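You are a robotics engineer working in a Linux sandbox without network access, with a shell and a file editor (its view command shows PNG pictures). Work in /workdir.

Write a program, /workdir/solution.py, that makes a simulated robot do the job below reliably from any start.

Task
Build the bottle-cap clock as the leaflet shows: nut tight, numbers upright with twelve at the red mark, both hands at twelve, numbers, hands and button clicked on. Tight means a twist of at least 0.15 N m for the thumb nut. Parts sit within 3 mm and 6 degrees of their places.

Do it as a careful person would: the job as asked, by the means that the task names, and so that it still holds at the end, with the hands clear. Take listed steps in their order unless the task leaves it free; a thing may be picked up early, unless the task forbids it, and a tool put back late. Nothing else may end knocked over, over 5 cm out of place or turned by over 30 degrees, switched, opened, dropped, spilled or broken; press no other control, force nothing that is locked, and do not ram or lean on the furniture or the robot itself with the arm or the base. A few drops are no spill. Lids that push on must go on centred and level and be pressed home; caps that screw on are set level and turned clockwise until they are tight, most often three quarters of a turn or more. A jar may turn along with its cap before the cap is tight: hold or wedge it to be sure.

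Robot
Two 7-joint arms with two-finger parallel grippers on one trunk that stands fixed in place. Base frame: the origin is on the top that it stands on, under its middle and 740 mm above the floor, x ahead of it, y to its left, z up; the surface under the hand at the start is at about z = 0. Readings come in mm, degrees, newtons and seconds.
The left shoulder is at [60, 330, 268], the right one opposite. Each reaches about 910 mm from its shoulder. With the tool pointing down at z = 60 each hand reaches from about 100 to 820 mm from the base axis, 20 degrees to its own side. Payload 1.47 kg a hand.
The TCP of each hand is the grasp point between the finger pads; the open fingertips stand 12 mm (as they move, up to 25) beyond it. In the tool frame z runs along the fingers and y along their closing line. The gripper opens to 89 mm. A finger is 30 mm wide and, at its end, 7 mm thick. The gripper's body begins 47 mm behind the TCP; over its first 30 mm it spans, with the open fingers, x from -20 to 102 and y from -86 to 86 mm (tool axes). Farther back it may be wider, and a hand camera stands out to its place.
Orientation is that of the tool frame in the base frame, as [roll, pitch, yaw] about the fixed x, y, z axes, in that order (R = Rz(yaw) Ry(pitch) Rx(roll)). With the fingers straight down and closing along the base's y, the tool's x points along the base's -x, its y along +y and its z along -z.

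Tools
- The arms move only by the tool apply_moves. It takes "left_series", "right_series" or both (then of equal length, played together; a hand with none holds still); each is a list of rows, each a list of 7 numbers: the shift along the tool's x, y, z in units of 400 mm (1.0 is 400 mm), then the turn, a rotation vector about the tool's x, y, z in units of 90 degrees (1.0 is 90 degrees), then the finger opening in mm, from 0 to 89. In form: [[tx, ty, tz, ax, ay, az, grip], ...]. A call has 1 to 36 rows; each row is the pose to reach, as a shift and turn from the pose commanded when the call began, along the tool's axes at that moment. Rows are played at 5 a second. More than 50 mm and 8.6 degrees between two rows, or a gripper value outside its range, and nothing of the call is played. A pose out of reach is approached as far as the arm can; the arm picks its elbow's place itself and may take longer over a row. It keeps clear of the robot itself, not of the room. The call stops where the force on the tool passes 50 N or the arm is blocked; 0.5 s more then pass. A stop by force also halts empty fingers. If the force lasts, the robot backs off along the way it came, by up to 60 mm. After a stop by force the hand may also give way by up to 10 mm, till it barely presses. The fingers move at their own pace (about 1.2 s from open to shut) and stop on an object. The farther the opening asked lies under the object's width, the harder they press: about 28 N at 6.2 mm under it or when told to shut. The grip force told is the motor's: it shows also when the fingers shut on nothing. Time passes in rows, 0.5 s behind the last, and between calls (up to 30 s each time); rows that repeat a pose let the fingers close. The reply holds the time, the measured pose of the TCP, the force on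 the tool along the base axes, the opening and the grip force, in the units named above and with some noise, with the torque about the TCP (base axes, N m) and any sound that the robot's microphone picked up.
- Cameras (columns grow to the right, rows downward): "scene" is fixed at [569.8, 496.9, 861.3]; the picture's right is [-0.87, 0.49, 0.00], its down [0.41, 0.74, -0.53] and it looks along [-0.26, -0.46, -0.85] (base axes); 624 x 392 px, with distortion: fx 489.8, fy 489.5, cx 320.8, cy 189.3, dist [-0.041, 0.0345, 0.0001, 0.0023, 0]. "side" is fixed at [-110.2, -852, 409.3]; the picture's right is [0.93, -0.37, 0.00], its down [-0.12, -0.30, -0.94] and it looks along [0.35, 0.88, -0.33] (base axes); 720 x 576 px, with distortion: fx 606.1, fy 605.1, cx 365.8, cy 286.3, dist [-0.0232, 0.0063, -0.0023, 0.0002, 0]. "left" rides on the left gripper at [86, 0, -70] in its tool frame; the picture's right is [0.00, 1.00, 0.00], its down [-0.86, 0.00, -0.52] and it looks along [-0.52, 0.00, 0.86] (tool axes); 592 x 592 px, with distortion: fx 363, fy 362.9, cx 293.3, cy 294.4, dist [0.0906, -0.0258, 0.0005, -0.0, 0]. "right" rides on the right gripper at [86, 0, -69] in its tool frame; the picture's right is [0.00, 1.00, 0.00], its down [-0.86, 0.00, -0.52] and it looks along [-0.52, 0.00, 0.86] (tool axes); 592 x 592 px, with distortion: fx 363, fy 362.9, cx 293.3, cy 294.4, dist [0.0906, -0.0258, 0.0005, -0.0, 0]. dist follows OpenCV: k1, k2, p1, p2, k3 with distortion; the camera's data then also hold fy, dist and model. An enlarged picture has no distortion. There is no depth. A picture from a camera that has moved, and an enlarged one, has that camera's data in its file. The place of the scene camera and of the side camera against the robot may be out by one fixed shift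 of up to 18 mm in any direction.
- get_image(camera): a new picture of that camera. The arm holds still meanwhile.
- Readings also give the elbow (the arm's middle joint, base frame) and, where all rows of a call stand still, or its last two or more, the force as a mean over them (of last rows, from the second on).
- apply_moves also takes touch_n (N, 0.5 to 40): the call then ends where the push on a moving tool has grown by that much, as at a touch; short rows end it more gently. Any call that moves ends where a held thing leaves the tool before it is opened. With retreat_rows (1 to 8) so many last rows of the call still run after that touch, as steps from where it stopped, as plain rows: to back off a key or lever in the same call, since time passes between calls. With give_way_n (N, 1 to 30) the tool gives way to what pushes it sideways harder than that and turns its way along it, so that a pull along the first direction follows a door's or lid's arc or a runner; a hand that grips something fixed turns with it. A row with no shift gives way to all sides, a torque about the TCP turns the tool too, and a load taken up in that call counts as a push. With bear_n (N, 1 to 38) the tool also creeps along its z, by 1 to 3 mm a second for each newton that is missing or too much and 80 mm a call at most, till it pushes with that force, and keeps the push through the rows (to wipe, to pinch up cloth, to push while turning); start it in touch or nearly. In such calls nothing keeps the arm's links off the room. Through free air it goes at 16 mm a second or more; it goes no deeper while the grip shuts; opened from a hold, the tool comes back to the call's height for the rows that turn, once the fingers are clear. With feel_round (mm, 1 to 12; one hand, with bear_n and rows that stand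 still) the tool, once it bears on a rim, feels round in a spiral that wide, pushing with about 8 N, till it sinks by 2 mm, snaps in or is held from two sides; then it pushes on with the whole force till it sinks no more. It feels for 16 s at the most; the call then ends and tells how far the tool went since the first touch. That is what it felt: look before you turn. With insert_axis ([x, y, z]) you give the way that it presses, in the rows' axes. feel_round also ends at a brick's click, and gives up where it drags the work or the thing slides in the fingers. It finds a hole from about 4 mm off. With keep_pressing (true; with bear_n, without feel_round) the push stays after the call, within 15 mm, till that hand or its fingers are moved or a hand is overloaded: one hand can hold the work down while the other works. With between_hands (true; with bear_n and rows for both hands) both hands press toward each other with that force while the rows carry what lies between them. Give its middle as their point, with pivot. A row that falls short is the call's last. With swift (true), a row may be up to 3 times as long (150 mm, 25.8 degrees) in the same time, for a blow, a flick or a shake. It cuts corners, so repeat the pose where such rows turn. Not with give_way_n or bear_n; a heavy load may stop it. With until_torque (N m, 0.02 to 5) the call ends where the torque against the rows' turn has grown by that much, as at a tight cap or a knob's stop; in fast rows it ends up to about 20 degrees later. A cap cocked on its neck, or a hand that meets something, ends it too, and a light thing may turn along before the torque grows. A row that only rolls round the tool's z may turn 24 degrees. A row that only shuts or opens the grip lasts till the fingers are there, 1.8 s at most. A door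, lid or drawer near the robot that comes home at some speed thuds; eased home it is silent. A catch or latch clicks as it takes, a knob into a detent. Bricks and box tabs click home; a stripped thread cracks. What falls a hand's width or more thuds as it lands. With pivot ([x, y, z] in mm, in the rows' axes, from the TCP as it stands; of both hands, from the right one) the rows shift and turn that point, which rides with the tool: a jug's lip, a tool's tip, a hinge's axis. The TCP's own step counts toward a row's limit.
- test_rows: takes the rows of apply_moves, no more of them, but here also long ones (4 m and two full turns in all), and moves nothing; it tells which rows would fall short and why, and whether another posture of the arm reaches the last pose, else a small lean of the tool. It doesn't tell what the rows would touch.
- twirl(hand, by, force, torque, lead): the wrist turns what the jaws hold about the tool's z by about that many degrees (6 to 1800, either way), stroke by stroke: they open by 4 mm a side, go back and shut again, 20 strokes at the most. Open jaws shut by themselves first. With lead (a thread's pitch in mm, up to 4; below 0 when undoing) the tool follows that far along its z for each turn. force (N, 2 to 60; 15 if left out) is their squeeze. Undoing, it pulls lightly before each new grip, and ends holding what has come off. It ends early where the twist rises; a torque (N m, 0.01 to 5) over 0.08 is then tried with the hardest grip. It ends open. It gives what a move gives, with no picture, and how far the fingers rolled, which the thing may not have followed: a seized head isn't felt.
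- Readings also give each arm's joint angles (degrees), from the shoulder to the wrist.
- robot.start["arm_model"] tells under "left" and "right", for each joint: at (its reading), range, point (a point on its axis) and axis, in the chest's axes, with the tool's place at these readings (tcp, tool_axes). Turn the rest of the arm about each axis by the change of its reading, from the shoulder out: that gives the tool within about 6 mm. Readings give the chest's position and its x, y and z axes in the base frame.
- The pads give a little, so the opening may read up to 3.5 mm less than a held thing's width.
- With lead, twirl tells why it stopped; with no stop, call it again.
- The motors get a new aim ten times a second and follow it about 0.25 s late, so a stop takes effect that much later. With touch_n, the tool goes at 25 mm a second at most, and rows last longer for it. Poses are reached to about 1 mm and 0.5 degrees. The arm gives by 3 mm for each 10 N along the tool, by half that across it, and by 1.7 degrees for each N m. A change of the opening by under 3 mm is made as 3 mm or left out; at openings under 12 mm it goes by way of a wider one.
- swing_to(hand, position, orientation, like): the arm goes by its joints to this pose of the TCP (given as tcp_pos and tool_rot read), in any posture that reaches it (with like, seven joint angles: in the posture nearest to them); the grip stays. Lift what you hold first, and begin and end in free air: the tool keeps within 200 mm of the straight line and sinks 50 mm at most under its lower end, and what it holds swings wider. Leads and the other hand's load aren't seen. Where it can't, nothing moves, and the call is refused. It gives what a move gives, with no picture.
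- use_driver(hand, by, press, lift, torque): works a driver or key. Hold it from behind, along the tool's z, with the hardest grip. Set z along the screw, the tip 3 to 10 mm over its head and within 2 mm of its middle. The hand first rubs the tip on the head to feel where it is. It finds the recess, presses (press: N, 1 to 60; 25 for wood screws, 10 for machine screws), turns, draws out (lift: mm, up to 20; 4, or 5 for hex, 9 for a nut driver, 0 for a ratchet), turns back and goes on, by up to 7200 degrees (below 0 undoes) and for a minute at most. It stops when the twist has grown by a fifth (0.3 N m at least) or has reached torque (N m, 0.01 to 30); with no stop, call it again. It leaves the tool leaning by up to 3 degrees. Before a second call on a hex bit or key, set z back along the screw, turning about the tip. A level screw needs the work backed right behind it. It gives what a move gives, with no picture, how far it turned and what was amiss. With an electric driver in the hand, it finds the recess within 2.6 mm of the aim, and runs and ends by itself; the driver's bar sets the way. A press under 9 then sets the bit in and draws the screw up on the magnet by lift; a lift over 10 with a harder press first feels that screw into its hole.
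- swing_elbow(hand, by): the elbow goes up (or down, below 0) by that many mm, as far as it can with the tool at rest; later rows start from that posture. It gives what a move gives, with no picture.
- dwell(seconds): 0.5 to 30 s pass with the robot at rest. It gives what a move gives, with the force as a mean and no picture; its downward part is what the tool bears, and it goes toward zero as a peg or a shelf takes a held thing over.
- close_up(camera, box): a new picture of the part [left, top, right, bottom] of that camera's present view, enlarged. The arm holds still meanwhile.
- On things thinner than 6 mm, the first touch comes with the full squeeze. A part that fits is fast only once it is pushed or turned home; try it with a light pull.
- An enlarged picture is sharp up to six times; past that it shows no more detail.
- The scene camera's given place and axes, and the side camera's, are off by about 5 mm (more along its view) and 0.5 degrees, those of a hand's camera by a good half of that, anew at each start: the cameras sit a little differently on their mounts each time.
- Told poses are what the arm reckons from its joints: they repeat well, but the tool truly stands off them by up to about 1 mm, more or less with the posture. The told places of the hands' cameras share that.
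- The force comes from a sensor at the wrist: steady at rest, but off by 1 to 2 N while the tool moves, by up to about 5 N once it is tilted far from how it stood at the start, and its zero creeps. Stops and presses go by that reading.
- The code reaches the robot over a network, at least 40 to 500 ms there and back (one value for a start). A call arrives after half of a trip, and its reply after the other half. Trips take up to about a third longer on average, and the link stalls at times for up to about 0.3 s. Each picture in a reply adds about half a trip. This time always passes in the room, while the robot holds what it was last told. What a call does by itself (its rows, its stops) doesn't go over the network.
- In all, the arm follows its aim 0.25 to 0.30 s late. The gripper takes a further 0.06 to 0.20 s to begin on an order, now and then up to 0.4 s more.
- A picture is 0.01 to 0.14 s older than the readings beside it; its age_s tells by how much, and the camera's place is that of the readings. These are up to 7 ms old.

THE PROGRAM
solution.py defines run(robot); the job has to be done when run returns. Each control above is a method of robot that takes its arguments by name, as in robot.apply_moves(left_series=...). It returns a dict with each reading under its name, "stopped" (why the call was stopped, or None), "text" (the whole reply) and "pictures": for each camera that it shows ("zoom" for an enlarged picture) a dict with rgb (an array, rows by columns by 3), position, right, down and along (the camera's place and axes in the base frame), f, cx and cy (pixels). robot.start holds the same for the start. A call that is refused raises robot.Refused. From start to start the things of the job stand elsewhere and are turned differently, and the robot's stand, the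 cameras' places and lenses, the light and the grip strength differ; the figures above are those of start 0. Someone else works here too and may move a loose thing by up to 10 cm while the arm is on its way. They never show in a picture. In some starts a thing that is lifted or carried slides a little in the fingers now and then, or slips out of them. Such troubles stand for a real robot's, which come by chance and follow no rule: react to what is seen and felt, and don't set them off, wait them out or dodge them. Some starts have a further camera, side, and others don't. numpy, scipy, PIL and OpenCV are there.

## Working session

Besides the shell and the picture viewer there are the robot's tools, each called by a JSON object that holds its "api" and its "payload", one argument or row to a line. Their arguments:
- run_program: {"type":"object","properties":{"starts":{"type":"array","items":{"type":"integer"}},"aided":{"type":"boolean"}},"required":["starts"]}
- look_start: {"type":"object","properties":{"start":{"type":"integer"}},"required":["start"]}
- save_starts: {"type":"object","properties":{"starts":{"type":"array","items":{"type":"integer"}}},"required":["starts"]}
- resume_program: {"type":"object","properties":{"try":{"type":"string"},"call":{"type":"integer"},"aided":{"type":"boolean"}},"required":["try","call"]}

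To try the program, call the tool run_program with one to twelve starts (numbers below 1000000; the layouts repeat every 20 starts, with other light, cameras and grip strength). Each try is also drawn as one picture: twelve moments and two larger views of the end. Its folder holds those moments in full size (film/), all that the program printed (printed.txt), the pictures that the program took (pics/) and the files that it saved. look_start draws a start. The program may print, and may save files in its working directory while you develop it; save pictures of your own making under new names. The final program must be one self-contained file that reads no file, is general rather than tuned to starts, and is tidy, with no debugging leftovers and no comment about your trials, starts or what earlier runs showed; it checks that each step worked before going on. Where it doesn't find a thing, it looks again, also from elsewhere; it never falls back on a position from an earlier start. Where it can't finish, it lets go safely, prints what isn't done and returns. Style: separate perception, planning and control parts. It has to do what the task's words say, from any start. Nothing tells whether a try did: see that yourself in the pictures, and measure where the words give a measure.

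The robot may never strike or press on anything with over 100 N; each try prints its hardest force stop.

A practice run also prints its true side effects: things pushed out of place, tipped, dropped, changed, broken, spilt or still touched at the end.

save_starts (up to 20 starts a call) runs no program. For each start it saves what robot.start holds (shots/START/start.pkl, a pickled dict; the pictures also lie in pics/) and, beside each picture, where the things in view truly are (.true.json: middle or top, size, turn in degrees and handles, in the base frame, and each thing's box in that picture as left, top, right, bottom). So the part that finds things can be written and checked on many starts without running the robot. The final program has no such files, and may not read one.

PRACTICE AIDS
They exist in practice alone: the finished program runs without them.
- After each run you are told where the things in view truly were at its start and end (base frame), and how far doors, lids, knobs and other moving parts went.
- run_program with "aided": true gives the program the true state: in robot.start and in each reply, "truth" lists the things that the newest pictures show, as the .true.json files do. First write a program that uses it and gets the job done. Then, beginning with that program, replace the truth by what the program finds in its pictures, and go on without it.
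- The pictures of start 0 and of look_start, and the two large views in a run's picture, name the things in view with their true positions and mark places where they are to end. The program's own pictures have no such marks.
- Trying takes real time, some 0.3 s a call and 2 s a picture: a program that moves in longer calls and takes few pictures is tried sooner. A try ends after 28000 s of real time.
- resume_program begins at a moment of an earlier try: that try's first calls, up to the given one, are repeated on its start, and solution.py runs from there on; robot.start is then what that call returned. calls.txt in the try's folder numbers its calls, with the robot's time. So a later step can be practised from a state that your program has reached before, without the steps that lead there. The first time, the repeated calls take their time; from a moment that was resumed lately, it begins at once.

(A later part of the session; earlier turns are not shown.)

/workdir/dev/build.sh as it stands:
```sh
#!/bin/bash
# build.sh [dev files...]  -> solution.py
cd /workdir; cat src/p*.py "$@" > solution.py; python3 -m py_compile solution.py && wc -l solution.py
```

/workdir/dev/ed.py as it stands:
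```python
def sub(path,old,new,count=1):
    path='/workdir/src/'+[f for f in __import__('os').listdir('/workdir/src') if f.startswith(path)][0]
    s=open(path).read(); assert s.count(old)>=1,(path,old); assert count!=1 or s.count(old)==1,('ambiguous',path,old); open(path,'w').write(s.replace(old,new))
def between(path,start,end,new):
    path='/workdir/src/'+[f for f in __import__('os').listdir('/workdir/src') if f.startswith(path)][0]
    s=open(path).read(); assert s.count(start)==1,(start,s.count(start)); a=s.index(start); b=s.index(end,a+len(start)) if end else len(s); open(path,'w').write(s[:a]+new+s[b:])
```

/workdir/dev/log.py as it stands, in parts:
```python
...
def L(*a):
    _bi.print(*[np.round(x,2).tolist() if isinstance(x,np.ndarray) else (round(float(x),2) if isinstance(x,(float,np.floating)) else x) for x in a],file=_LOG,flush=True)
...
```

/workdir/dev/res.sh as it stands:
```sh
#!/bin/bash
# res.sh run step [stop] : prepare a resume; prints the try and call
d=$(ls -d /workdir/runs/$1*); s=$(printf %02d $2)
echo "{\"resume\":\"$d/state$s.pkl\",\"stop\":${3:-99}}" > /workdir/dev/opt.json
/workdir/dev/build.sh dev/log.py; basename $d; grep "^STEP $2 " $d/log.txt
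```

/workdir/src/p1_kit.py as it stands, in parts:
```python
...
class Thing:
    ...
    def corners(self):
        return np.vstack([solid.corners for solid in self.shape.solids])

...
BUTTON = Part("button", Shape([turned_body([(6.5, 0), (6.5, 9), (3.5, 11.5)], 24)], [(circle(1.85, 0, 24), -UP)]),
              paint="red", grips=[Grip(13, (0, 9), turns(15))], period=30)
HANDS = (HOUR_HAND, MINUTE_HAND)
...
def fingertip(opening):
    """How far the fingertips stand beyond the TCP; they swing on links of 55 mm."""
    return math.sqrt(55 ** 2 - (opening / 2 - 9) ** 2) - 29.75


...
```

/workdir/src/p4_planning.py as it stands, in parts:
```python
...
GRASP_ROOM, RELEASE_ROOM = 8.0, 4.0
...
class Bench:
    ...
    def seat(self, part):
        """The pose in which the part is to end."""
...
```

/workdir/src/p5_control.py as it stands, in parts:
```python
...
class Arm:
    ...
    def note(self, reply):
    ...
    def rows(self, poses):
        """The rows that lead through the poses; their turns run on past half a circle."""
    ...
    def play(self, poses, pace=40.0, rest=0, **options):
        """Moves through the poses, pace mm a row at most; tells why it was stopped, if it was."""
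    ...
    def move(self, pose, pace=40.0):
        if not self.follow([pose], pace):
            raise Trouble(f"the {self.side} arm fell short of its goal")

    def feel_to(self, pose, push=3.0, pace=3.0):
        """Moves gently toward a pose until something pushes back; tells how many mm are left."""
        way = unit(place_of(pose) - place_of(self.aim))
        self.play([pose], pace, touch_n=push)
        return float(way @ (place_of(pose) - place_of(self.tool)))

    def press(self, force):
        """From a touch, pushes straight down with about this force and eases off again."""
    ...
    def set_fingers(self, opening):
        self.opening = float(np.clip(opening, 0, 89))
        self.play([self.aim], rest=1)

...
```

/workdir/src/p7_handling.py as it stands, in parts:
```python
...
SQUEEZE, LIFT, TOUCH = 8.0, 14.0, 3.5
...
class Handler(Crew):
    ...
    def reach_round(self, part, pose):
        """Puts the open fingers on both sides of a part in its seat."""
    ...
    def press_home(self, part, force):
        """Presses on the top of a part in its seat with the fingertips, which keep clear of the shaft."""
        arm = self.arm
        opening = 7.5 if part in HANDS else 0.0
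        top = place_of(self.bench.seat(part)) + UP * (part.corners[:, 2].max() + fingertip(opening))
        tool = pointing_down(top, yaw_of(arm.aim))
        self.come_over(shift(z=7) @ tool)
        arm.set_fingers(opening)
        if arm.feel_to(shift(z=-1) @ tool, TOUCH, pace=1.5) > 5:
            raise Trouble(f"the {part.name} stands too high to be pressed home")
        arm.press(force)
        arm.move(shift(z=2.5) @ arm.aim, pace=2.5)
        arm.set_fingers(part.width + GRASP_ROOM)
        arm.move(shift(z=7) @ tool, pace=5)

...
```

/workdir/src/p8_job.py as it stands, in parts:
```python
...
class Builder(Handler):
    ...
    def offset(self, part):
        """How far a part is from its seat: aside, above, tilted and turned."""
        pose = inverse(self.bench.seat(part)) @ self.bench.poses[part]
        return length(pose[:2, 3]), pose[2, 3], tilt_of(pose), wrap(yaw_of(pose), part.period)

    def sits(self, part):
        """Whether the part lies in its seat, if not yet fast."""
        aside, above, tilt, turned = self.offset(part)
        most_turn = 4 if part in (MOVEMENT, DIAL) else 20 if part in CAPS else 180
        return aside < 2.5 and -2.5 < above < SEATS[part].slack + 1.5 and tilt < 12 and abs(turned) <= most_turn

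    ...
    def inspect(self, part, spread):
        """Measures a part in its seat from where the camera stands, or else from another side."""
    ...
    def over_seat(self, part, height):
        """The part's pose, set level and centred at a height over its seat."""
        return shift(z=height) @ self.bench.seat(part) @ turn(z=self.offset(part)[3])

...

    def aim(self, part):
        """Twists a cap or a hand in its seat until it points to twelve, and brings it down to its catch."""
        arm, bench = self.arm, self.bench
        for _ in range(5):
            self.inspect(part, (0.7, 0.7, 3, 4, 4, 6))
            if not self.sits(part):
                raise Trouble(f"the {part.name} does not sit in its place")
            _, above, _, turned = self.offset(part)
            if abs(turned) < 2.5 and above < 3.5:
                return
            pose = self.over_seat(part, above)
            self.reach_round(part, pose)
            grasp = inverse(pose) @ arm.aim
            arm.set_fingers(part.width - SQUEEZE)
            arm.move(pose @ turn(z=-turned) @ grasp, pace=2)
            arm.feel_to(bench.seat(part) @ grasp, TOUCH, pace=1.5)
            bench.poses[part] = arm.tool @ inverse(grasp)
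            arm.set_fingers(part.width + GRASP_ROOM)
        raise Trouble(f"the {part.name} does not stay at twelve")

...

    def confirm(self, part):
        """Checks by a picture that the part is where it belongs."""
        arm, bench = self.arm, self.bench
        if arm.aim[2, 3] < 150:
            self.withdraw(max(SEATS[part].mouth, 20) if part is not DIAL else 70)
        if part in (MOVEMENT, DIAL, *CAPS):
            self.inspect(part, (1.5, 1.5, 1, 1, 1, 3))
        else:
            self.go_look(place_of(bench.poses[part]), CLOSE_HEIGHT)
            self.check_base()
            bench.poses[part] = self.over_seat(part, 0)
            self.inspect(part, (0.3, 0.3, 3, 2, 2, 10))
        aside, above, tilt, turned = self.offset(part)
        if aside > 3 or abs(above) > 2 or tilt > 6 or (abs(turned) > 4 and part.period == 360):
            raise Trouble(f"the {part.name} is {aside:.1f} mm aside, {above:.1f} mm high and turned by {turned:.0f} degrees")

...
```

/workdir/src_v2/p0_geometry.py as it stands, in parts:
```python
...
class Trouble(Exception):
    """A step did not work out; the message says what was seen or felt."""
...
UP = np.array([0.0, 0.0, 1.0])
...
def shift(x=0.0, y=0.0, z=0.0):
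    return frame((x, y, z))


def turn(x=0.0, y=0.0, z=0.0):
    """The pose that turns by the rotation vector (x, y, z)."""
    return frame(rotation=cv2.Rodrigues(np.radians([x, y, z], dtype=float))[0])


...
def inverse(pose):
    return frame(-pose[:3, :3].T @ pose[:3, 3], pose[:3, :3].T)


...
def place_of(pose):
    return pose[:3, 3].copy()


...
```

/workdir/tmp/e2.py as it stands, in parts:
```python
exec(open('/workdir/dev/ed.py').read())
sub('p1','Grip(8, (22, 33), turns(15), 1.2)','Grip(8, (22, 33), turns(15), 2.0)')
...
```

```bash
cd /workdir && cat src/p4_planning.py
```

```text
# ---------------------------------------------------------------------------
# Planning: what an arm reaches, what is in the way, and how to take a part
# ---------------------------------------------------------------------------

GRASP_ROOM, RELEASE_ROOM = 8.0, 4.0
HOVER, HEADROOM = 35.0, 7.0
MOST_CHECKS = 1500


class Chain:
    """The joints of one arm, as the robot describes them."""

    def __init__(self, start, side):
        model = start["arm_model"][side]
        chest = frame(start["chest position"], np.array(start["chest axes"]).T)
        self.rest, self.limits = np.array(model["at"]), np.array(model["range"])
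        self.points = carry(chest, model["point"])
        self.axes = unit(np.array(model["axis"]) @ chest[:3, :3].T)
        self.tool = chest @ frame(model["tcp"], Rotation.from_matrix(np.array(model["tool_axes"]).T).as_matrix())
        self.foot = self.points[0] * (1, 1, 0)
        self.roll_sense = -np.sign(self.axes[6] @ self.tool[:3, 2])

    def forward(self, angles):
        """The tool's pose, and a point on each joint's axis with that axis."""
        swings = Rotation.from_rotvec(self.axes * (angles - self.rest)[:, None], degrees=True).as_matrix()
        pose, points, axes = np.eye(4), [], []
        for point, axis, swing in zip(self.points, self.axes, swings):
            points.append(carry(pose, point))
            axes.append(pose[:3, :3] @ axis)
            pose = pose @ frame(point - swing @ point, swing)
        return pose @ self.tool, np.array(points), np.array(axes)

    def solve(self, tool):
        """Joint angles for a tool pose, with the elbow up and room to spare; None out of reach."""
        azimuth, *_, roll = self.polar(tool)
        angles = np.array([azimuth * self.axes[0, 2], 0, 0, 110, 0, 70, self.roll_sense * roll])
        spare = np.array([5, 5, 5, 3, 5, 5, 10])
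        for _ in range(30):
            pose, points, axes = self.forward(angles)
            miss = np.r_[(place_of(tool) - place_of(pose)) / 300, np.radians(six_of(tool @ inverse(pose))[3:])]
            if length(miss) < 1e-3:
                return angles
            slopes = np.vstack([np.cross(axes, place_of(pose) - points).T / 300, axes.T])
            slopes[:, 2] = 0
            step = slopes.T @ np.linalg.solve(slopes @ slopes.T + 1e-4 * np.eye(6), miss)
            angles = angles + np.degrees(step) * min(1, 0.5 / np.abs(step).max())
            angles = np.clip(angles, self.limits[:, 0] + spare, self.limits[:, 1] - spare)
        return None

    def polar(self, tool, angles=None):
        """A tool pose as azimuth, radius and height about the foot, two angles of lean and the roll."""
        x, y, z = place_of(tool) - self.foot
        azimuth = bearing((x, y))
        local = turn(z=-azimuth) @ tool @ turn(x=180)
        lean = unit(np.cross(UP, local[:3, 2])) * tilt_of(local)
        roll = yaw_of(turn(*-lean) @ local)
        if angles is not None:
            roll = self.roll_sense * angles[6] + wrap(roll - self.roll_sense * angles[6])
        return np.array([azimuth, math.hypot(x, y), z, lean[0], lean[1], roll])

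    def from_polar(self, values):
        azimuth, radius, z, lean_x, lean_y, roll = values
        return (frame(self.foot) @ turn(z=azimuth) @ shift(radius, 0, z) @ turn(lean_x, lean_y)
                @ turn(z=roll) @ turn(x=180))


class Bench:
    """Where the things on the table are known to be, and which parts are fitted."""

    def __init__(self, chains):
        self.poses, self.fitted = {}, []
        self.robot = [turned_body([(60, 0), (60, 330)], 12, centre)
                      for centre in [(10, 0)] + [chain.foot[:2] for chain in chains]]
        self.papers, self.stands, self.bare_spots = [], [], []

    def solids(self, thing):
        return [solid.moved(self.poses[thing]) for solid in thing.shape.solids]

    def obstacles(self, without=None):
        return (self.robot + self.papers + self.stands
                + [solid for thing in self.poses if thing is not without for solid in self.solids(thing)])

    def near(self, point, without, within=150):
        """The solids that may hide something at the point."""
        return [solid for solid in self.obstacles(without) if solid.distance(point) < within and solid.high[2] > point[2]]

    def lookalikes(self, part):
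        """Solids in which the part's paint may show without being the part."""
        solids = [solid for thing in self.poses if isinstance(thing, Part) and thing not in (part, DIAL)
                  for solid in self.solids(thing)]
        if DIAL in self.poses and part.paint == "red":
            solids.append(prism(RED_MARK[:, :2], (DIAL_FACE - 1, DIAL_FACE)).moved(self.poses[DIAL]))
        return self.robot + self.papers + solids

    def move_board(self, pose):
        """Takes a new pose for the board; what is fitted moves along."""
        change = pose @ inverse(self.poses[DIAL])
        for part in {DIAL, *self.fitted}:
            self.poses[part] = change @ self.poses[part]

    def seat(self, part):
        """The pose in which the part is to end."""
        base = self.poses[CRADLE if part in (MOVEMENT, DIAL) else DIAL]
        if part is MOVEMENT:
            x, y = 0, 0
        elif part.number:
            x, y, _ = peg_place(part.number)
        else:
            x, y, _ = carry(inverse(base) @ self.poses[MOVEMENT], (0, 0, 45))
        return base @ shift(x, y, SEATS[part].height)

    def free_spots(self, part, point, count=3):
        """Places on the bare table, near a point, with room for the part and the fingers."""
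        obstacles, spots = self.obstacles(part), []
        for spot in sorted(self.bare_spots, key=lambda spot: length(spot - point)):
            if (len(spots) < count and all(length(spot - other) > 70 for other in spots)
                    and min(solid.distance(spot + 5 * UP) for solid in obstacles) > 40 + part.size / 3):
                spots.append(spot)
        return spots


@dataclass
class Cloud:
    """Points on a moving thing, each with the room that it needs."""
    points: np.ndarray
    radii: np.ndarray

    @staticmethod
    def around(solids, step, radius):
        points = np.vstack([solid.skin(step) for solid in solids])
        return Cloud(points, np.full(len(points), float(radius)))

    def moved(self, pose):
        return Cloud(carry(pose, self.points), self.radii)

    def __add__(self, other):
        return Cloud(np.vstack([self.points, other.points]), np.r_[self.radii, other.radii])

    def clearance(self, obstacles, enough=12.0):
        """The least distance to the table and the obstacles, up to enough."""
        least = min(enough, (self.points[:, 2] - self.radii).min())
        low = self.points - (self.radii + enough)[:, None]
        high = self.points + (self.radii + enough)[:, None]
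        lowest, highest = low.min(axis=0), high.max(axis=0)
        for solid in obstacles:
            if np.all(solid.low < highest) and np.all(solid.high > lowest):
                near = np.flatnonzero(low[:, 2] < solid.high[2])
                near = near[np.all((low[near] < solid.high) & (high[near] > solid.low), axis=1)]
                if len(near):
                    least = min(least, (solid.distance(self.points[near]) - self.radii[near]).min())
        return least

    def room_below(self, obstacles, margin):
        """How far the points can sink and still keep a margin."""
        depth = 0.0
        for _ in range(8):
            step = self.moved(shift(z=-depth)).clearance(obstacles, 40) - margin
            if step < 1:
                break
            depth += step
        return depth


@functools.lru_cache(maxsize=None)
def finger_cloud(opening, room=0):
    """The fingers at an opening, and opened by room from there."""
    clouds = [Cloud.around(finger_solids(width, fingertip(opening)), 2.5, 0) for width in {opening, opening + room}]
    cloud = functools.reduce(Cloud.__add__, clouds)
    behind = fingertip(opening) - cloud.points[:, 2]
    keep = (behind < 12) | (np.arange(len(behind)) % 5 == 0)
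    return Cloud(cloud.points[keep], np.interp(behind[keep], (12, 30), (0, 4)))


@functools.lru_cache(maxsize=None)
def body_cloud(opening):
    return Cloud.around(body_solids(opening), 12, 8)


@functools.lru_cache(maxsize=None)
def part_cloud(part):
    return Cloud.around(part.shape.solids, max(2.0, np.ptp(part.corners) / 25), 0)


def arm_fits(chain, tool, opening, obstacles):
    """Whether the arm can hold the tool there with its body, wrist and forearm clear."""
    if body_cloud(round(opening)).moved(tool).clearance(obstacles) < 0:
        return False
    angles = chain.solve(tool)
    if angles is None:
        return False
    points = chain.forward(angles)[1]
    forearm = Cloud(np.linspace(points[3], points[5], 8), np.full(8, 62.0))
    return forearm.clearance([solid for solid in obstacles if solid.distance(chain.foot + UP) > 0]) >= 0


def tool_fits(chain, tool, opening, obstacles):
    return (finger_cloud(round(opening)).moved(tool).clearance(obstacles) > 8
            and arm_fits(chain, tool, opening, obstacles))


def parking_pose(chain, bench):
    """High up and to the arm's own side of the cradle."""
    side = np.sign(chain.foot[1])
    aside = np.clip(side * bench.poses[CRADLE][1, 3] + 150, 0, 250) if CRADLE in bench.poses else 0
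    return chain.from_polar((side * math.degrees(math.asin(aside / 290)), 290, 330, 0, 0, 0))


def overhead_pose(arm, eye):
    """The tool pose at which the camera looks straight down from the eye, with the fingers on its far side."""
    for spin in sorted(range(-180, 180, 10), key=abs):
        tool = frame(eye, axes_from(-UP, heading(90 + spin))) @ inverse(arm.mount)
        if arm.chain.solve(tool) is not None:
            return tool
    raise Trouble(f"the {arm.side} camera cannot look down from {eye}")


def vantages(arm, point, height, wanted_roll, visited, obstacles):
    """Yields tool poses near a roll, each unlike the others, that show the point from a side not yet visited."""
    chain, (ahead, _, behind) = arm.chain, place_of(arm.mount)
    azimuth, stands, offered = bearing(point - chain.foot), [], []

    def sight(tool):
        return unit(place_of(tool @ arm.mount) - point)

    for roll, lean, slant in itertools.product(range(-150, 151, 15), (0, -15, 15, -30, 30), (25, 10, 35)):
        tool = (pointing_down(point, azimuth + roll, lean)
                @ shift(x=(height - behind) * math.tan(math.radians(slant)) - ahead, z=-height))
        alike = sum(max(0, 0.5 - length(sight(tool) - sight(other))) for other in visited)
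        stands.append((abs(roll - wanted_roll) / 60 + abs(slant - 25) / 30 + strain(chain, tool) + 8 * alike, tool))
    for _, tool in sorted(stands, key=lambda stand: stand[0])[:200]:
        if all(wrists_apart(tool, other) for other in offered) and tool_fits(chain, tool, arm.opening, obstacles):
            offered.append(tool)
            yield tool


def wrists_apart(tool, other):
    return length(carry(tool, (0, 0, -250)) - carry(other, (0, 0, -250))) > 35


def routes(chain, start, angles, goal, cloud, obstacles, low=False):
    """Clear ways between two tool poses, the low ones first: up, round the arm's foot and down.

    If low is asked for, the first way follows the tops of what it passes over.
    """
    first, last = chain.polar(start, angles), chain.polar(goal, chain.solve(goal))
    change = np.abs(last - first)
    count = max(1, math.ceil(max(change[0] * max(first[1], last[1]) / 1400, change[1] / 25, *(change[3:] / 8))))
    wanted = min(10, *(cloud.moved(pose).clearance(obstacles) - 1 for pose in (start, goal)))
    line, top = np.linspace(first, last, 2 * count + 1), max(first[2], last[2])
    heights = [np.minimum(line[:, 2] + 80, top), line[:, 2]] + [top + rise for rise in (0, 20, 45, 80, 130, 200)]
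    for height, bulge in itertools.product(heights[0 if change[2] > 20 else 2:], (0, -60, 60)):
        way = line.copy()
        way[:, 2] = height
        way[:, 1] += bulge * np.sin(np.linspace(0, math.pi, len(way)))
        poses = [chain.from_polar(values) for values in way]
        if all(cloud.moved(pose).clearance(obstacles) >= wanted for pose in poses):
            if low:
                dips = np.array([cloud.moved(pose).room_below(obstacles, HEADROOM) for pose in poses])
                dips = ndimage.minimum_filter1d(dips, 5)
                dips[[0, -1]] = np.minimum(dips, way[:, 2] - line[:, 2])[[0, -1]]
                yield [shift(z=-dip) @ pose for dip, pose in zip(dips[::2], poses[::2])] + [goal]
                low = False
            yield poses[::2] + [goal]


@dataclass
class Plan:
    """How to move a part: the grip, the tool's pose on the part, where that is to end, and the room to open."""
    chain: Chain
    grip: Grip
    grasp: np.ndarray
    target: np.ndarray
    room: float


def grasp_on(grip, hold, lean, aside=0.0, depth=0.0):
    """The tool's pose on a part; the middle of the band lies aside on the pads and depth behind their tips."""
    return (hold @ shift(z=np.mean(grip.band)) @ turn(x=180) @ turn(y=lean)
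            @ shift(x=-aside, z=depth - fingertip(grip.width)))


@functools.lru_cache(maxsize=None)
def seatings(grip, lean):
    """Places for a part on the pads as (cost, aside, depth), those that hold it best first."""
    line = np.linspace((0, 0, grip.band[0]), (0, 0, grip.band[1]), 12)
    options = []
    for aside, depth in itertools.product((0, -5, 5, -9, 9, -11.5, 11.5), np.arange(-1, 8, 0.5)):
        x, _, z = carry(inverse(grasp_on(grip, np.eye(4), lean, aside, depth)), line).T
        inside = np.minimum(PAD_HALF_WIDTH - np.abs(x), fingertip(grip.width) - z)
        held = np.clip(inside / 2.5, 0, 1).mean()
        if held > 0.35:
            options.append((2 * (1 - held) + 0.03 * abs(aside) + 0.02 * depth, aside, depth))
    return sorted(options)


def fixed_targets(part, seat):
    """The poses in which a part is let go in its seat."""
    poses = [shift(z=SEATS[part].drop) @ seat @ spin for spin in turns(part.period)]
    return lambda chain, grasp: [(0, pose) for pose in poses]


def resting_targets(part, spots, tilt, leeway, most_drop):
    """Poses in which a part can be let go over one of the spots, within leeway of a tilt."""
    corners, middle, body = part.corners, part.middle, body_cloud(round(part.width + GRASP_ROOM))

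    def targets(chain, grasp):
        options = []
        for lean in range(-60, 61, 5):
            pose = pointing_down((0, 0, 0), 0, lean) @ inverse(grasp)
            if abs(tilt_of(pose) - tilt) <= leeway:
                pose = shift(*-carry(pose, middle)[:2], -carry(pose, corners)[:, 2].min()) @ pose
                drop = max(0, 2 - body.moved(pose @ grasp).clearance(()))
                options += [(abs(tilt_of(pose) - tilt) / 8 + height / 3, lean, shift(z=height) @ pose)
                            for height in (drop, drop + 3) if height <= most_drop]
        options.sort(key=lambda option: option[0] + lean_strain(abs(option[1])))
        return [(cost + 0.2 * rank, frame(spot) @ turn(z=bearing(spot - chain.foot) + roll) @ pose)
                for cost, _, pose in options[:5] for rank, spot in enumerate(spots) for roll in (0, 90, -90, 150)]

    return targets


def ways_to_rest(part, tilt):
    """How a part at this tilt may be set down, as (tilt, leeway, most drop), the best way first.

    What can't be set upright in one go is laid on its side, and what lies in
    a corner is at least brought into the open.
    """
    ways = [(0, part.topple, 3)]
    if tilt > 105 and not part.number:
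        ways.append((90, 15, 3))
    if tilt > 60:
        ways += [(0, part.topple, 40), (90 if tilt < 135 and not part.number else 180, 30, 3)]
    return ways


def plan_moves(chains, part, source, targets, obstacles, most_effort):
    """Yields plans for taking a part from its source to one of the targets, the best first.

    targets(chain, grasp) lists (cost, pose of the part). The first chain is
    preferred. Candidates are only checked in full at the head of the queue.
    """
    queue, order, checked = [], itertools.count(), 0
    spaces = {grip: Space(part, grip, obstacles) for grip in part.grips}
    holds = [(grip, hold) for grip in part.grips for hold in grip.holds]
    for chain, (grip, hold), lean in itertools.product(chains, holds, range(-180, 180, 10)):
        effort = strain(chain, source @ grasp_on(grip, hold, lean)) + 0.7 * (chain is not chains[0])
        if effort < most_effort:
            queue.append((effort + grip.cost + hindrance(part, hold), next(order), (chain, grip, hold, lean, None)))
    heapq.heapify(queue)
    while queue:
        cost, _, entry = heapq.heappop(queue)
        if isinstance(entry, Plan):
            yield entry
            continue
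        chain, grip, hold, lean, target = entry
        grasp, space = grasp_on(grip, hold, lean), spaces[grip]
        if target is None:
            options = targets(chain, grasp)
            if options and space.best_seating(chain, hold, lean, [source]):
                for extra, target in options:
                    extra += strain(chain, target @ grasp)
                    heapq.heappush(queue, (cost + extra, next(order), (chain, grip, hold, lean, target)))
        elif checked < MOST_CHECKS:
            checked += 1
            best = space.best_seating(chain, hold, lean, [source, target])
            if best:
                heapq.heappush(queue, (cost + best[0] - 1.0, next(order), Plan(chain, grip, best[1], target, best[2])))


class Space:
    """The room that the obstacles leave to a hand that holds a part; answers are kept."""

    def __init__(self, part, grip, obstacles):
        self.part, self.grip, self.obstacles = part, grip, obstacles
        self.width, self.answers = round(grip.width), {}

    def recall(self, question, pose, decimals, work_out):
        key = question, (np.round(pose[:3] * (20, 20, 20, 1), decimals) + 0.0).tobytes()
        if key not in self.answers:
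            self.answers[key] = work_out()
        return self.answers[key]

    def admits(self, chain, tool):
        """Whether the arm fits in there and on its way up from there."""
        return self.recall(chain, tool, 0, lambda: all(
            arm_fits(chain, shift(z=z) @ tool, self.width + GRASP_ROOM, self.obstacles) for z in (0, HOVER + 15)))

    def spare(self, tool, room):
        """How far the fingers stay from everything, shut or opened by room."""
        near = self.recall(None, frame(place_of(tool) / 20), 0, lambda: [
            solid for solid in self.obstacles if solid.distance(place_of(tool)) < 130])
        return self.recall(room, tool, 1, lambda: finger_cloud(self.width, room).moved(tool).clearance(near, 1.5))

    def best_seating(self, chain, hold, lean, poses):
        """The firmest grasp that is clear at each pose of the part, as (cost, grasp, room to open at the first); or None."""
        grip, width, best = self.grip, self.width, None
        if not all(self.admits(chain, pose @ grasp_on(grip, hold, lean)) for pose in poses):
            return None
        middle = carry(hold, (0, 0, np.mean(grip.band)))
        own = [solid for solid in self.part.shape.solids if 0 < solid.distance(middle) < 60]
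        tips = np.array([(x, y * width / 2, fingertip(width)) for x in (-16, 16) for y in (-1, 1)])
        for cost, aside, depth in seatings(grip, lean):
            if best and (cost >= best[0] or len(poses) == 1):
                break
            grasp = grasp_on(grip, hold, lean, aside, depth)
            if min(carry(pose @ grasp, tips)[:, 2].min() for pose in poses) < 0.8:
                continue
            spare = min(self.spare(pose @ grasp, RELEASE_ROOM) for pose in poses)
            fingers = carry(grasp, finger_cloud(width, RELEASE_ROOM).points)
            if spare < 0.7 or any(solid.distance(fingers).min() < 0.7 for solid in own):
                continue
            if all(self.admits(chain, pose @ grasp) for pose in poses):
                for extra, room in ((0, GRASP_ROOM), (0.5, RELEASE_ROOM)):
                    least = min(spare, self.spare(poses[0] @ grasp, room))
                    total = cost + extra + 0.8 * (1.5 - least)
                    if least >= 0.7 and (best is None or total < best[0]):
                        best = total, grasp, room
        return best


def strain(chain, tool):
    """A cost for tool poses that lean, roll far, or lie near the ends of the arm's reach or near the other arm."""
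    offset = place_of(tool) - chain.foot
    roll = abs(wrap(yaw_of(tool) - bearing(offset)))
    radius = length(offset[:2])
    lean = math.degrees(math.acos(min(1.0, max(-1.0, -tool[2, 2]))))
    from_other = length((place_of(tool) - 200 * tool[:3, 2] - chain.foot * (1, -1, 0))[:2])
    return (lean_strain(lean) + 0.3 * (roll / 180) ** 2 + max(radius - 620, 250 - radius, 0) / 150
            + max(260 - from_other, 0) / 40)


def lean_strain(lean):
    return lean / 15 + (max(lean - 40, 0) / 20) ** 2


def hindrance(part, hold):
    """A cost for holds in which the camera sees little of a hand's blade."""
    return 0.3 * abs(hold[1, 0]) if part in HANDS else 0
```

```bash
cd /workdir && cat > dev/exp_press3.py <<'EOF'
def _click(self, part):
    arm, bench = self.arm, self.bench
    self.inspect(part, (0.7, 0.7, 3, 4, 4, 6))
    _, above, _, turned = self.offset(part)
    pose = self.over_seat(part, above)
    self.reach_round(part, pose)
    grasp = inverse(pose) @ arm.aim
    arm.set_fingers(part.width - SQUEEZE)
    arm.move(pose @ turn(z=-turned) @ grasp, pace=2)
    arm.feel_to(bench.seat(part) @ grasp, TOUCH, pace=1.5)
    touch=arm.aim
    for k in range(2,15):
        p=shift(z=-k)@touch
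        arm.note(arm.robot.apply_moves(**arm.rows([p,p,p]))); arm.aim=p
        L('RES',k,arm.force,arm.tool[2,3],arm.width,arm.reply[arm.side+'_finger_force'],self.clicked)
        if self.clicked or arm.force[2]>42: break
    arm.play([shift(z=-1)@touch],2)
    arm.set_fingers(part.width + GRASP_ROOM)
    bench.poses[part]=bench.seat(part)
Builder.click=_click
EOF
dev/res.sh 025_start40 18 20 && dev/build.sh dev/log.py dev/exp_press3.py
```

```text
2567 solution.py
025_start40
STEP 18 hour hand after call 576 real 693
2587 solution.py
```

{"api": "resume_program", "payload": {
  "try": "025_start40",
  "call": 576
}}

```text
start 40: the program ran to its end; ended at 1173 s after 91 calls; force stops 0; side effects: none; picture: runs/030_start40/film.png
truly, at the start (base frame, mm): clock movement middle [99.0, 153.0, 29.0], turned -100.0 degrees; clock face board middle [394.0, 296.0, 42.0], turned -98.0 degrees; steel washer middle [445.0, -140.0, 21.0], turned -90.0 degrees; number cap middle [184.0, -187.0, 26.0], turned -58.0 degrees; number cap middle [202.0, -236.0, 26.0], turned -95.0 degrees; number cap middle [220.0, -285.0, 26.0], turned -65.0 degrees; number cap middle [239.0, -334.0, 26.0], turned -40.0 degrees; number cap middle [233.0, -169.0, 26.0], turned -80.0 degrees; number cap middle [251.0, -218.0, 26.0], turned -52.0 degrees; number cap middle [269.0, -267.0, 26.0], turned -102.0 degrees; number cap middle [287.0, -316.0, 26.0], turned -62.0 degrees; number cap middle [281.0, -151.0, 26.0], turned -85.0 degrees; number cap middle [300.0, -200.0, 26.0], turned -46.0 degrees; number cap middle [318.0, -249.0, 26.0], turned -76.0 degrees; number cap middle [336.0, -297.0, 26.0], turned -35.0 degrees; thumb nut middle [525.0, -51.0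, 5.0], turned -140.0 degrees
truly, at the end (base frame, mm): clock movement middle [357.0, 49.0, 41.0], turned -91.0 degrees; clock face board middle [344.0, 50.0, 35.0], turned -90.0 degrees; steel washer middle [345.0, 50.0, 34.0], turned -67.0 degrees; number cap middle [273.0, 90.0, 40.0], turned -90.0 degrees; number cap middle [386.0, -21.0, 40.0], turned -90.0 degrees; number cap middle [415.0, 91.0, 40.0], turned -90.0 degrees; number cap middle [304.0, -21.0, 40.0], turned -89.0 degrees; number cap middle [344.0, 132.0, 40.0], turned -89.0 degrees; number cap middle [426.0, 50.0, 40.0], turned -90.0 degrees; number cap middle [274.0, 8.0, 40.0], turned -90.0 degrees; number cap middle [416.0, 9.0, 40.0], turned -90.0 degrees; number cap middle [345.0, -32.0, 40.0], turned -90.0 degrees; number cap middle [385.0, 121.0, 40.0], turned -90.0 degrees; number cap middle [262.0, 49.0, 40.0], turned -89.0 degrees; number cap middle [303.0, 121.0, 40.0], turned -90.0 degrees; thumb nut middle [345.0, 50.0, 39.0], turned 160.0 degrees
Not fitted: button.
```

```bash
cd /workdir && grep -E "RES|offset|STEP|Setback|PRINT|>" runs/030_start40/log.txt | cut -c1-200
```

```text
STEP 18 hour hand after call 576 real 1
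 > measure_shaft
 > take hour hand
 > insert hour hand
 > check_load
  offset hour hand [0.57, 2.38, 5.37, -2.85]
  offset hour hand [0.57, 2.38, 5.37, -2.85]
RES 2 [-1.3, 0.9, 3.6] 74.3 14.8 21.9 False
RES 3 [-1.9, 2.3, 6.6] 74.2 14.8 21.5 False
RES 4 [-2.5, 3.5, 9.4] 74.0 14.8 21.5 False
RES 5 [-2.4, 3.4, 9.4] 74.0 14.8 22.3 False
RES 6 [-2.3, 3.9, 9.9] 73.1 14.8 21.4 True
 > confirm hour hand
  offset hour hand [0.54, 0.03, 0.15, 0.02]
  offset hour hand [0.2, 0.5, 0.41, -1.57]
STEP 19 minute hand after call 616 real 42
 > measure_shaft
 > take minute hand
 > insert minute hand
 > check_load
  offset minute hand [0.4, 2.39, 3.4, 0.04]
  offset minute hand [0.4, 2.39, 3.4, 0.04]
RES 2 [-1.8, -1.5, 4.1] 84.4 14.8 22.0 False
RES 3 [-2.4, -2.6, 6.5] 84.3 14.8 21.7 False
RES 4 [-3.2, -3.7, 8.9] 84.3 14.8 21.6 False
RES 5 [-4.0, -4.6, 10.9] 84.0 14.8 21.3 False
RES 6 [-4.5, -5.3, 13.0] 83.9 14.8 21.4 False
RES 7 [-4.4, -4.6, 14.2] 83.8 14.8 21.7 False
RES 8 [-4.3, -4.5, 14.2] 83.8 14.8 21.5 False
RES 9 [-4.2, -4.6, 14.3] 83.0 14.8 21.8 True
 > confirm minute hand
  offset minute hand [0.62, 0.2, 0.31, -0.05]
  offset minute hand [0.18, 0.22, 0.4, 0.48]
PRINT Not fitted: button.
```

```bash
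cd /workdir && cat dev/ed.py && python3 - <<'EOF'
exec(open('dev/ed.py').read())
between('p8','    def aim(self, part):','    def confirm(self, part):','''    def twist(self, part):
        """Grips a cap or a hand in its seat, turns it to twelve and brings it down to its catch."""
        arm, bench = self.arm, self.bench
        _, above, _, turned = self.offset(part)
        pose = self.over_seat(part, above)
        self.reach_round(part, pose)
        grasp = inverse(pose) @ arm.aim
        arm.set_fingers(part.width - SQUEEZE)
        arm.move(pose @ turn(z=-turned) @ grasp, pace=2)
        arm.feel_to(bench.seat(part) @ grasp, TOUCH, pace=1.5)
        bench.poses[part] = arm.tool @ inverse(grasp)

    def aim(self, part):
        """Twists a part in its seat until a picture shows it on its catch and pointing to twelve."""
        for _ in range(5):
            self.inspect(part, (0.7, 0.7, 3, 4, 4, 6))
            if not self.sits(part):
                raise Trouble(f"the {part.name} does not sit in its place")
            _, above, _, turned = self.offset(part)
            if self.clicked or (abs(turned) < 2.5 and above < 3.5):
                return
            self.twist(part)
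            self.arm.set_fingers(part.width + GRASP_ROOM)
        raise Trouble(f"the {part.name} does not stay at twelve")

    def click(self, part):
        """Makes sure that a part points the right way and presses it home, unless it has clicked already.

        A hand is pressed in the grip, since the shaft stands out of its top.
        """
        for force in (18, 28) if part in HANDS else (24, 32):
            if part is not BUTTON:
                self.aim(part)
            if not self.clicked and part in HANDS:
                self.twist(part)
                self.arm.press(force)
                self.arm.set_fingers(part.width + GRASP_ROOM)
            elif not self.clicked:
                self.press_home(part, force)
            if self.clicked:
                return
        raise Trouble(f"the {part.name} does not click")

''')
sub('p8','abs(turned) > 4 and part.period == 360','abs(turned) > 5.5 and part.period == 360')
sub('p7','''        """Presses on the top of a part in its seat with the fingertips, which keep clear of the shaft."""
        arm = self.arm
        opening = 7.5 if part in HANDS else 0.0
        top = place_of(self.bench.seat(part)) + UP * (part.corners[:, 2].max() + fingertip(opening))
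''','''        """Presses on the top of a part in its seat with the shut fingers."""
        arm = self.arm
        top = place_of(self.bench.seat(part)) + UP * (part.corners[:, 2].max() + fingertip(0))
''')
sub('p7','        arm.set_fingers(opening)\n','        arm.set_fingers(0)\n')
EOF
grep -n "def click" -A22 src/p8_job.py | head -60; echo '{}' > dev/opt.json; dev/build.sh dev/log.py
```

```text
def sub(path,old,new,count=1):
    path='/workdir/src/'+[f for f in __import__('os').listdir('/workdir/src') if f.startswith(path)][0]
    s=open(path).read(); assert s.count(old)>=1,(path,old); assert count!=1 or s.count(old)==1,('ambiguous',path,old); open(path,'w').write(s.replace(old,new))
def between(path,start,end,new):
    path='/workdir/src/'+[f for f in __import__('os').listdir('/workdir/src') if f.startswith(path)][0]
    s=open(path).read(); assert s.count(start)==1,(start,s.count(start)); a=s.index(start); b=s.index(end,a+len(start)) if end else len(s); open(path,'w').write(s[:a]+new+s[b:])
171:    def click(self, part):
172-        """Makes sure that a part points the right way and presses it home, unless it has clicked already.
173-
174-        A hand is pressed in the grip, since the shaft stands out of its top.
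175-        """
176-        for force in (18, 28) if part in HANDS else (24, 32):
177-            if part is not BUTTON:
178-                self.aim(part)
179-            if not self.clicked and part in HANDS:
180-                self.twist(part)
181-                self.arm.press(force)
182-                self.arm.set_fingers(part.width + GRASP_ROOM)
183-            elif not self.clicked:
184-                self.press_home(part, force)
185-            if self.clicked:
186-                return
187-        raise Trouble(f"the {part.name} does not click")
188-
189-    def confirm(self, part):
190-        """Checks by a picture that the part is where it belongs."""
191-        arm, bench = self.arm, self.bench
192-        if arm.aim[2, 3] < 150:
193-            self.withdraw(max(SEATS[part].mouth, 20) if part is not DIAL else 70)
2578 solution.py
```

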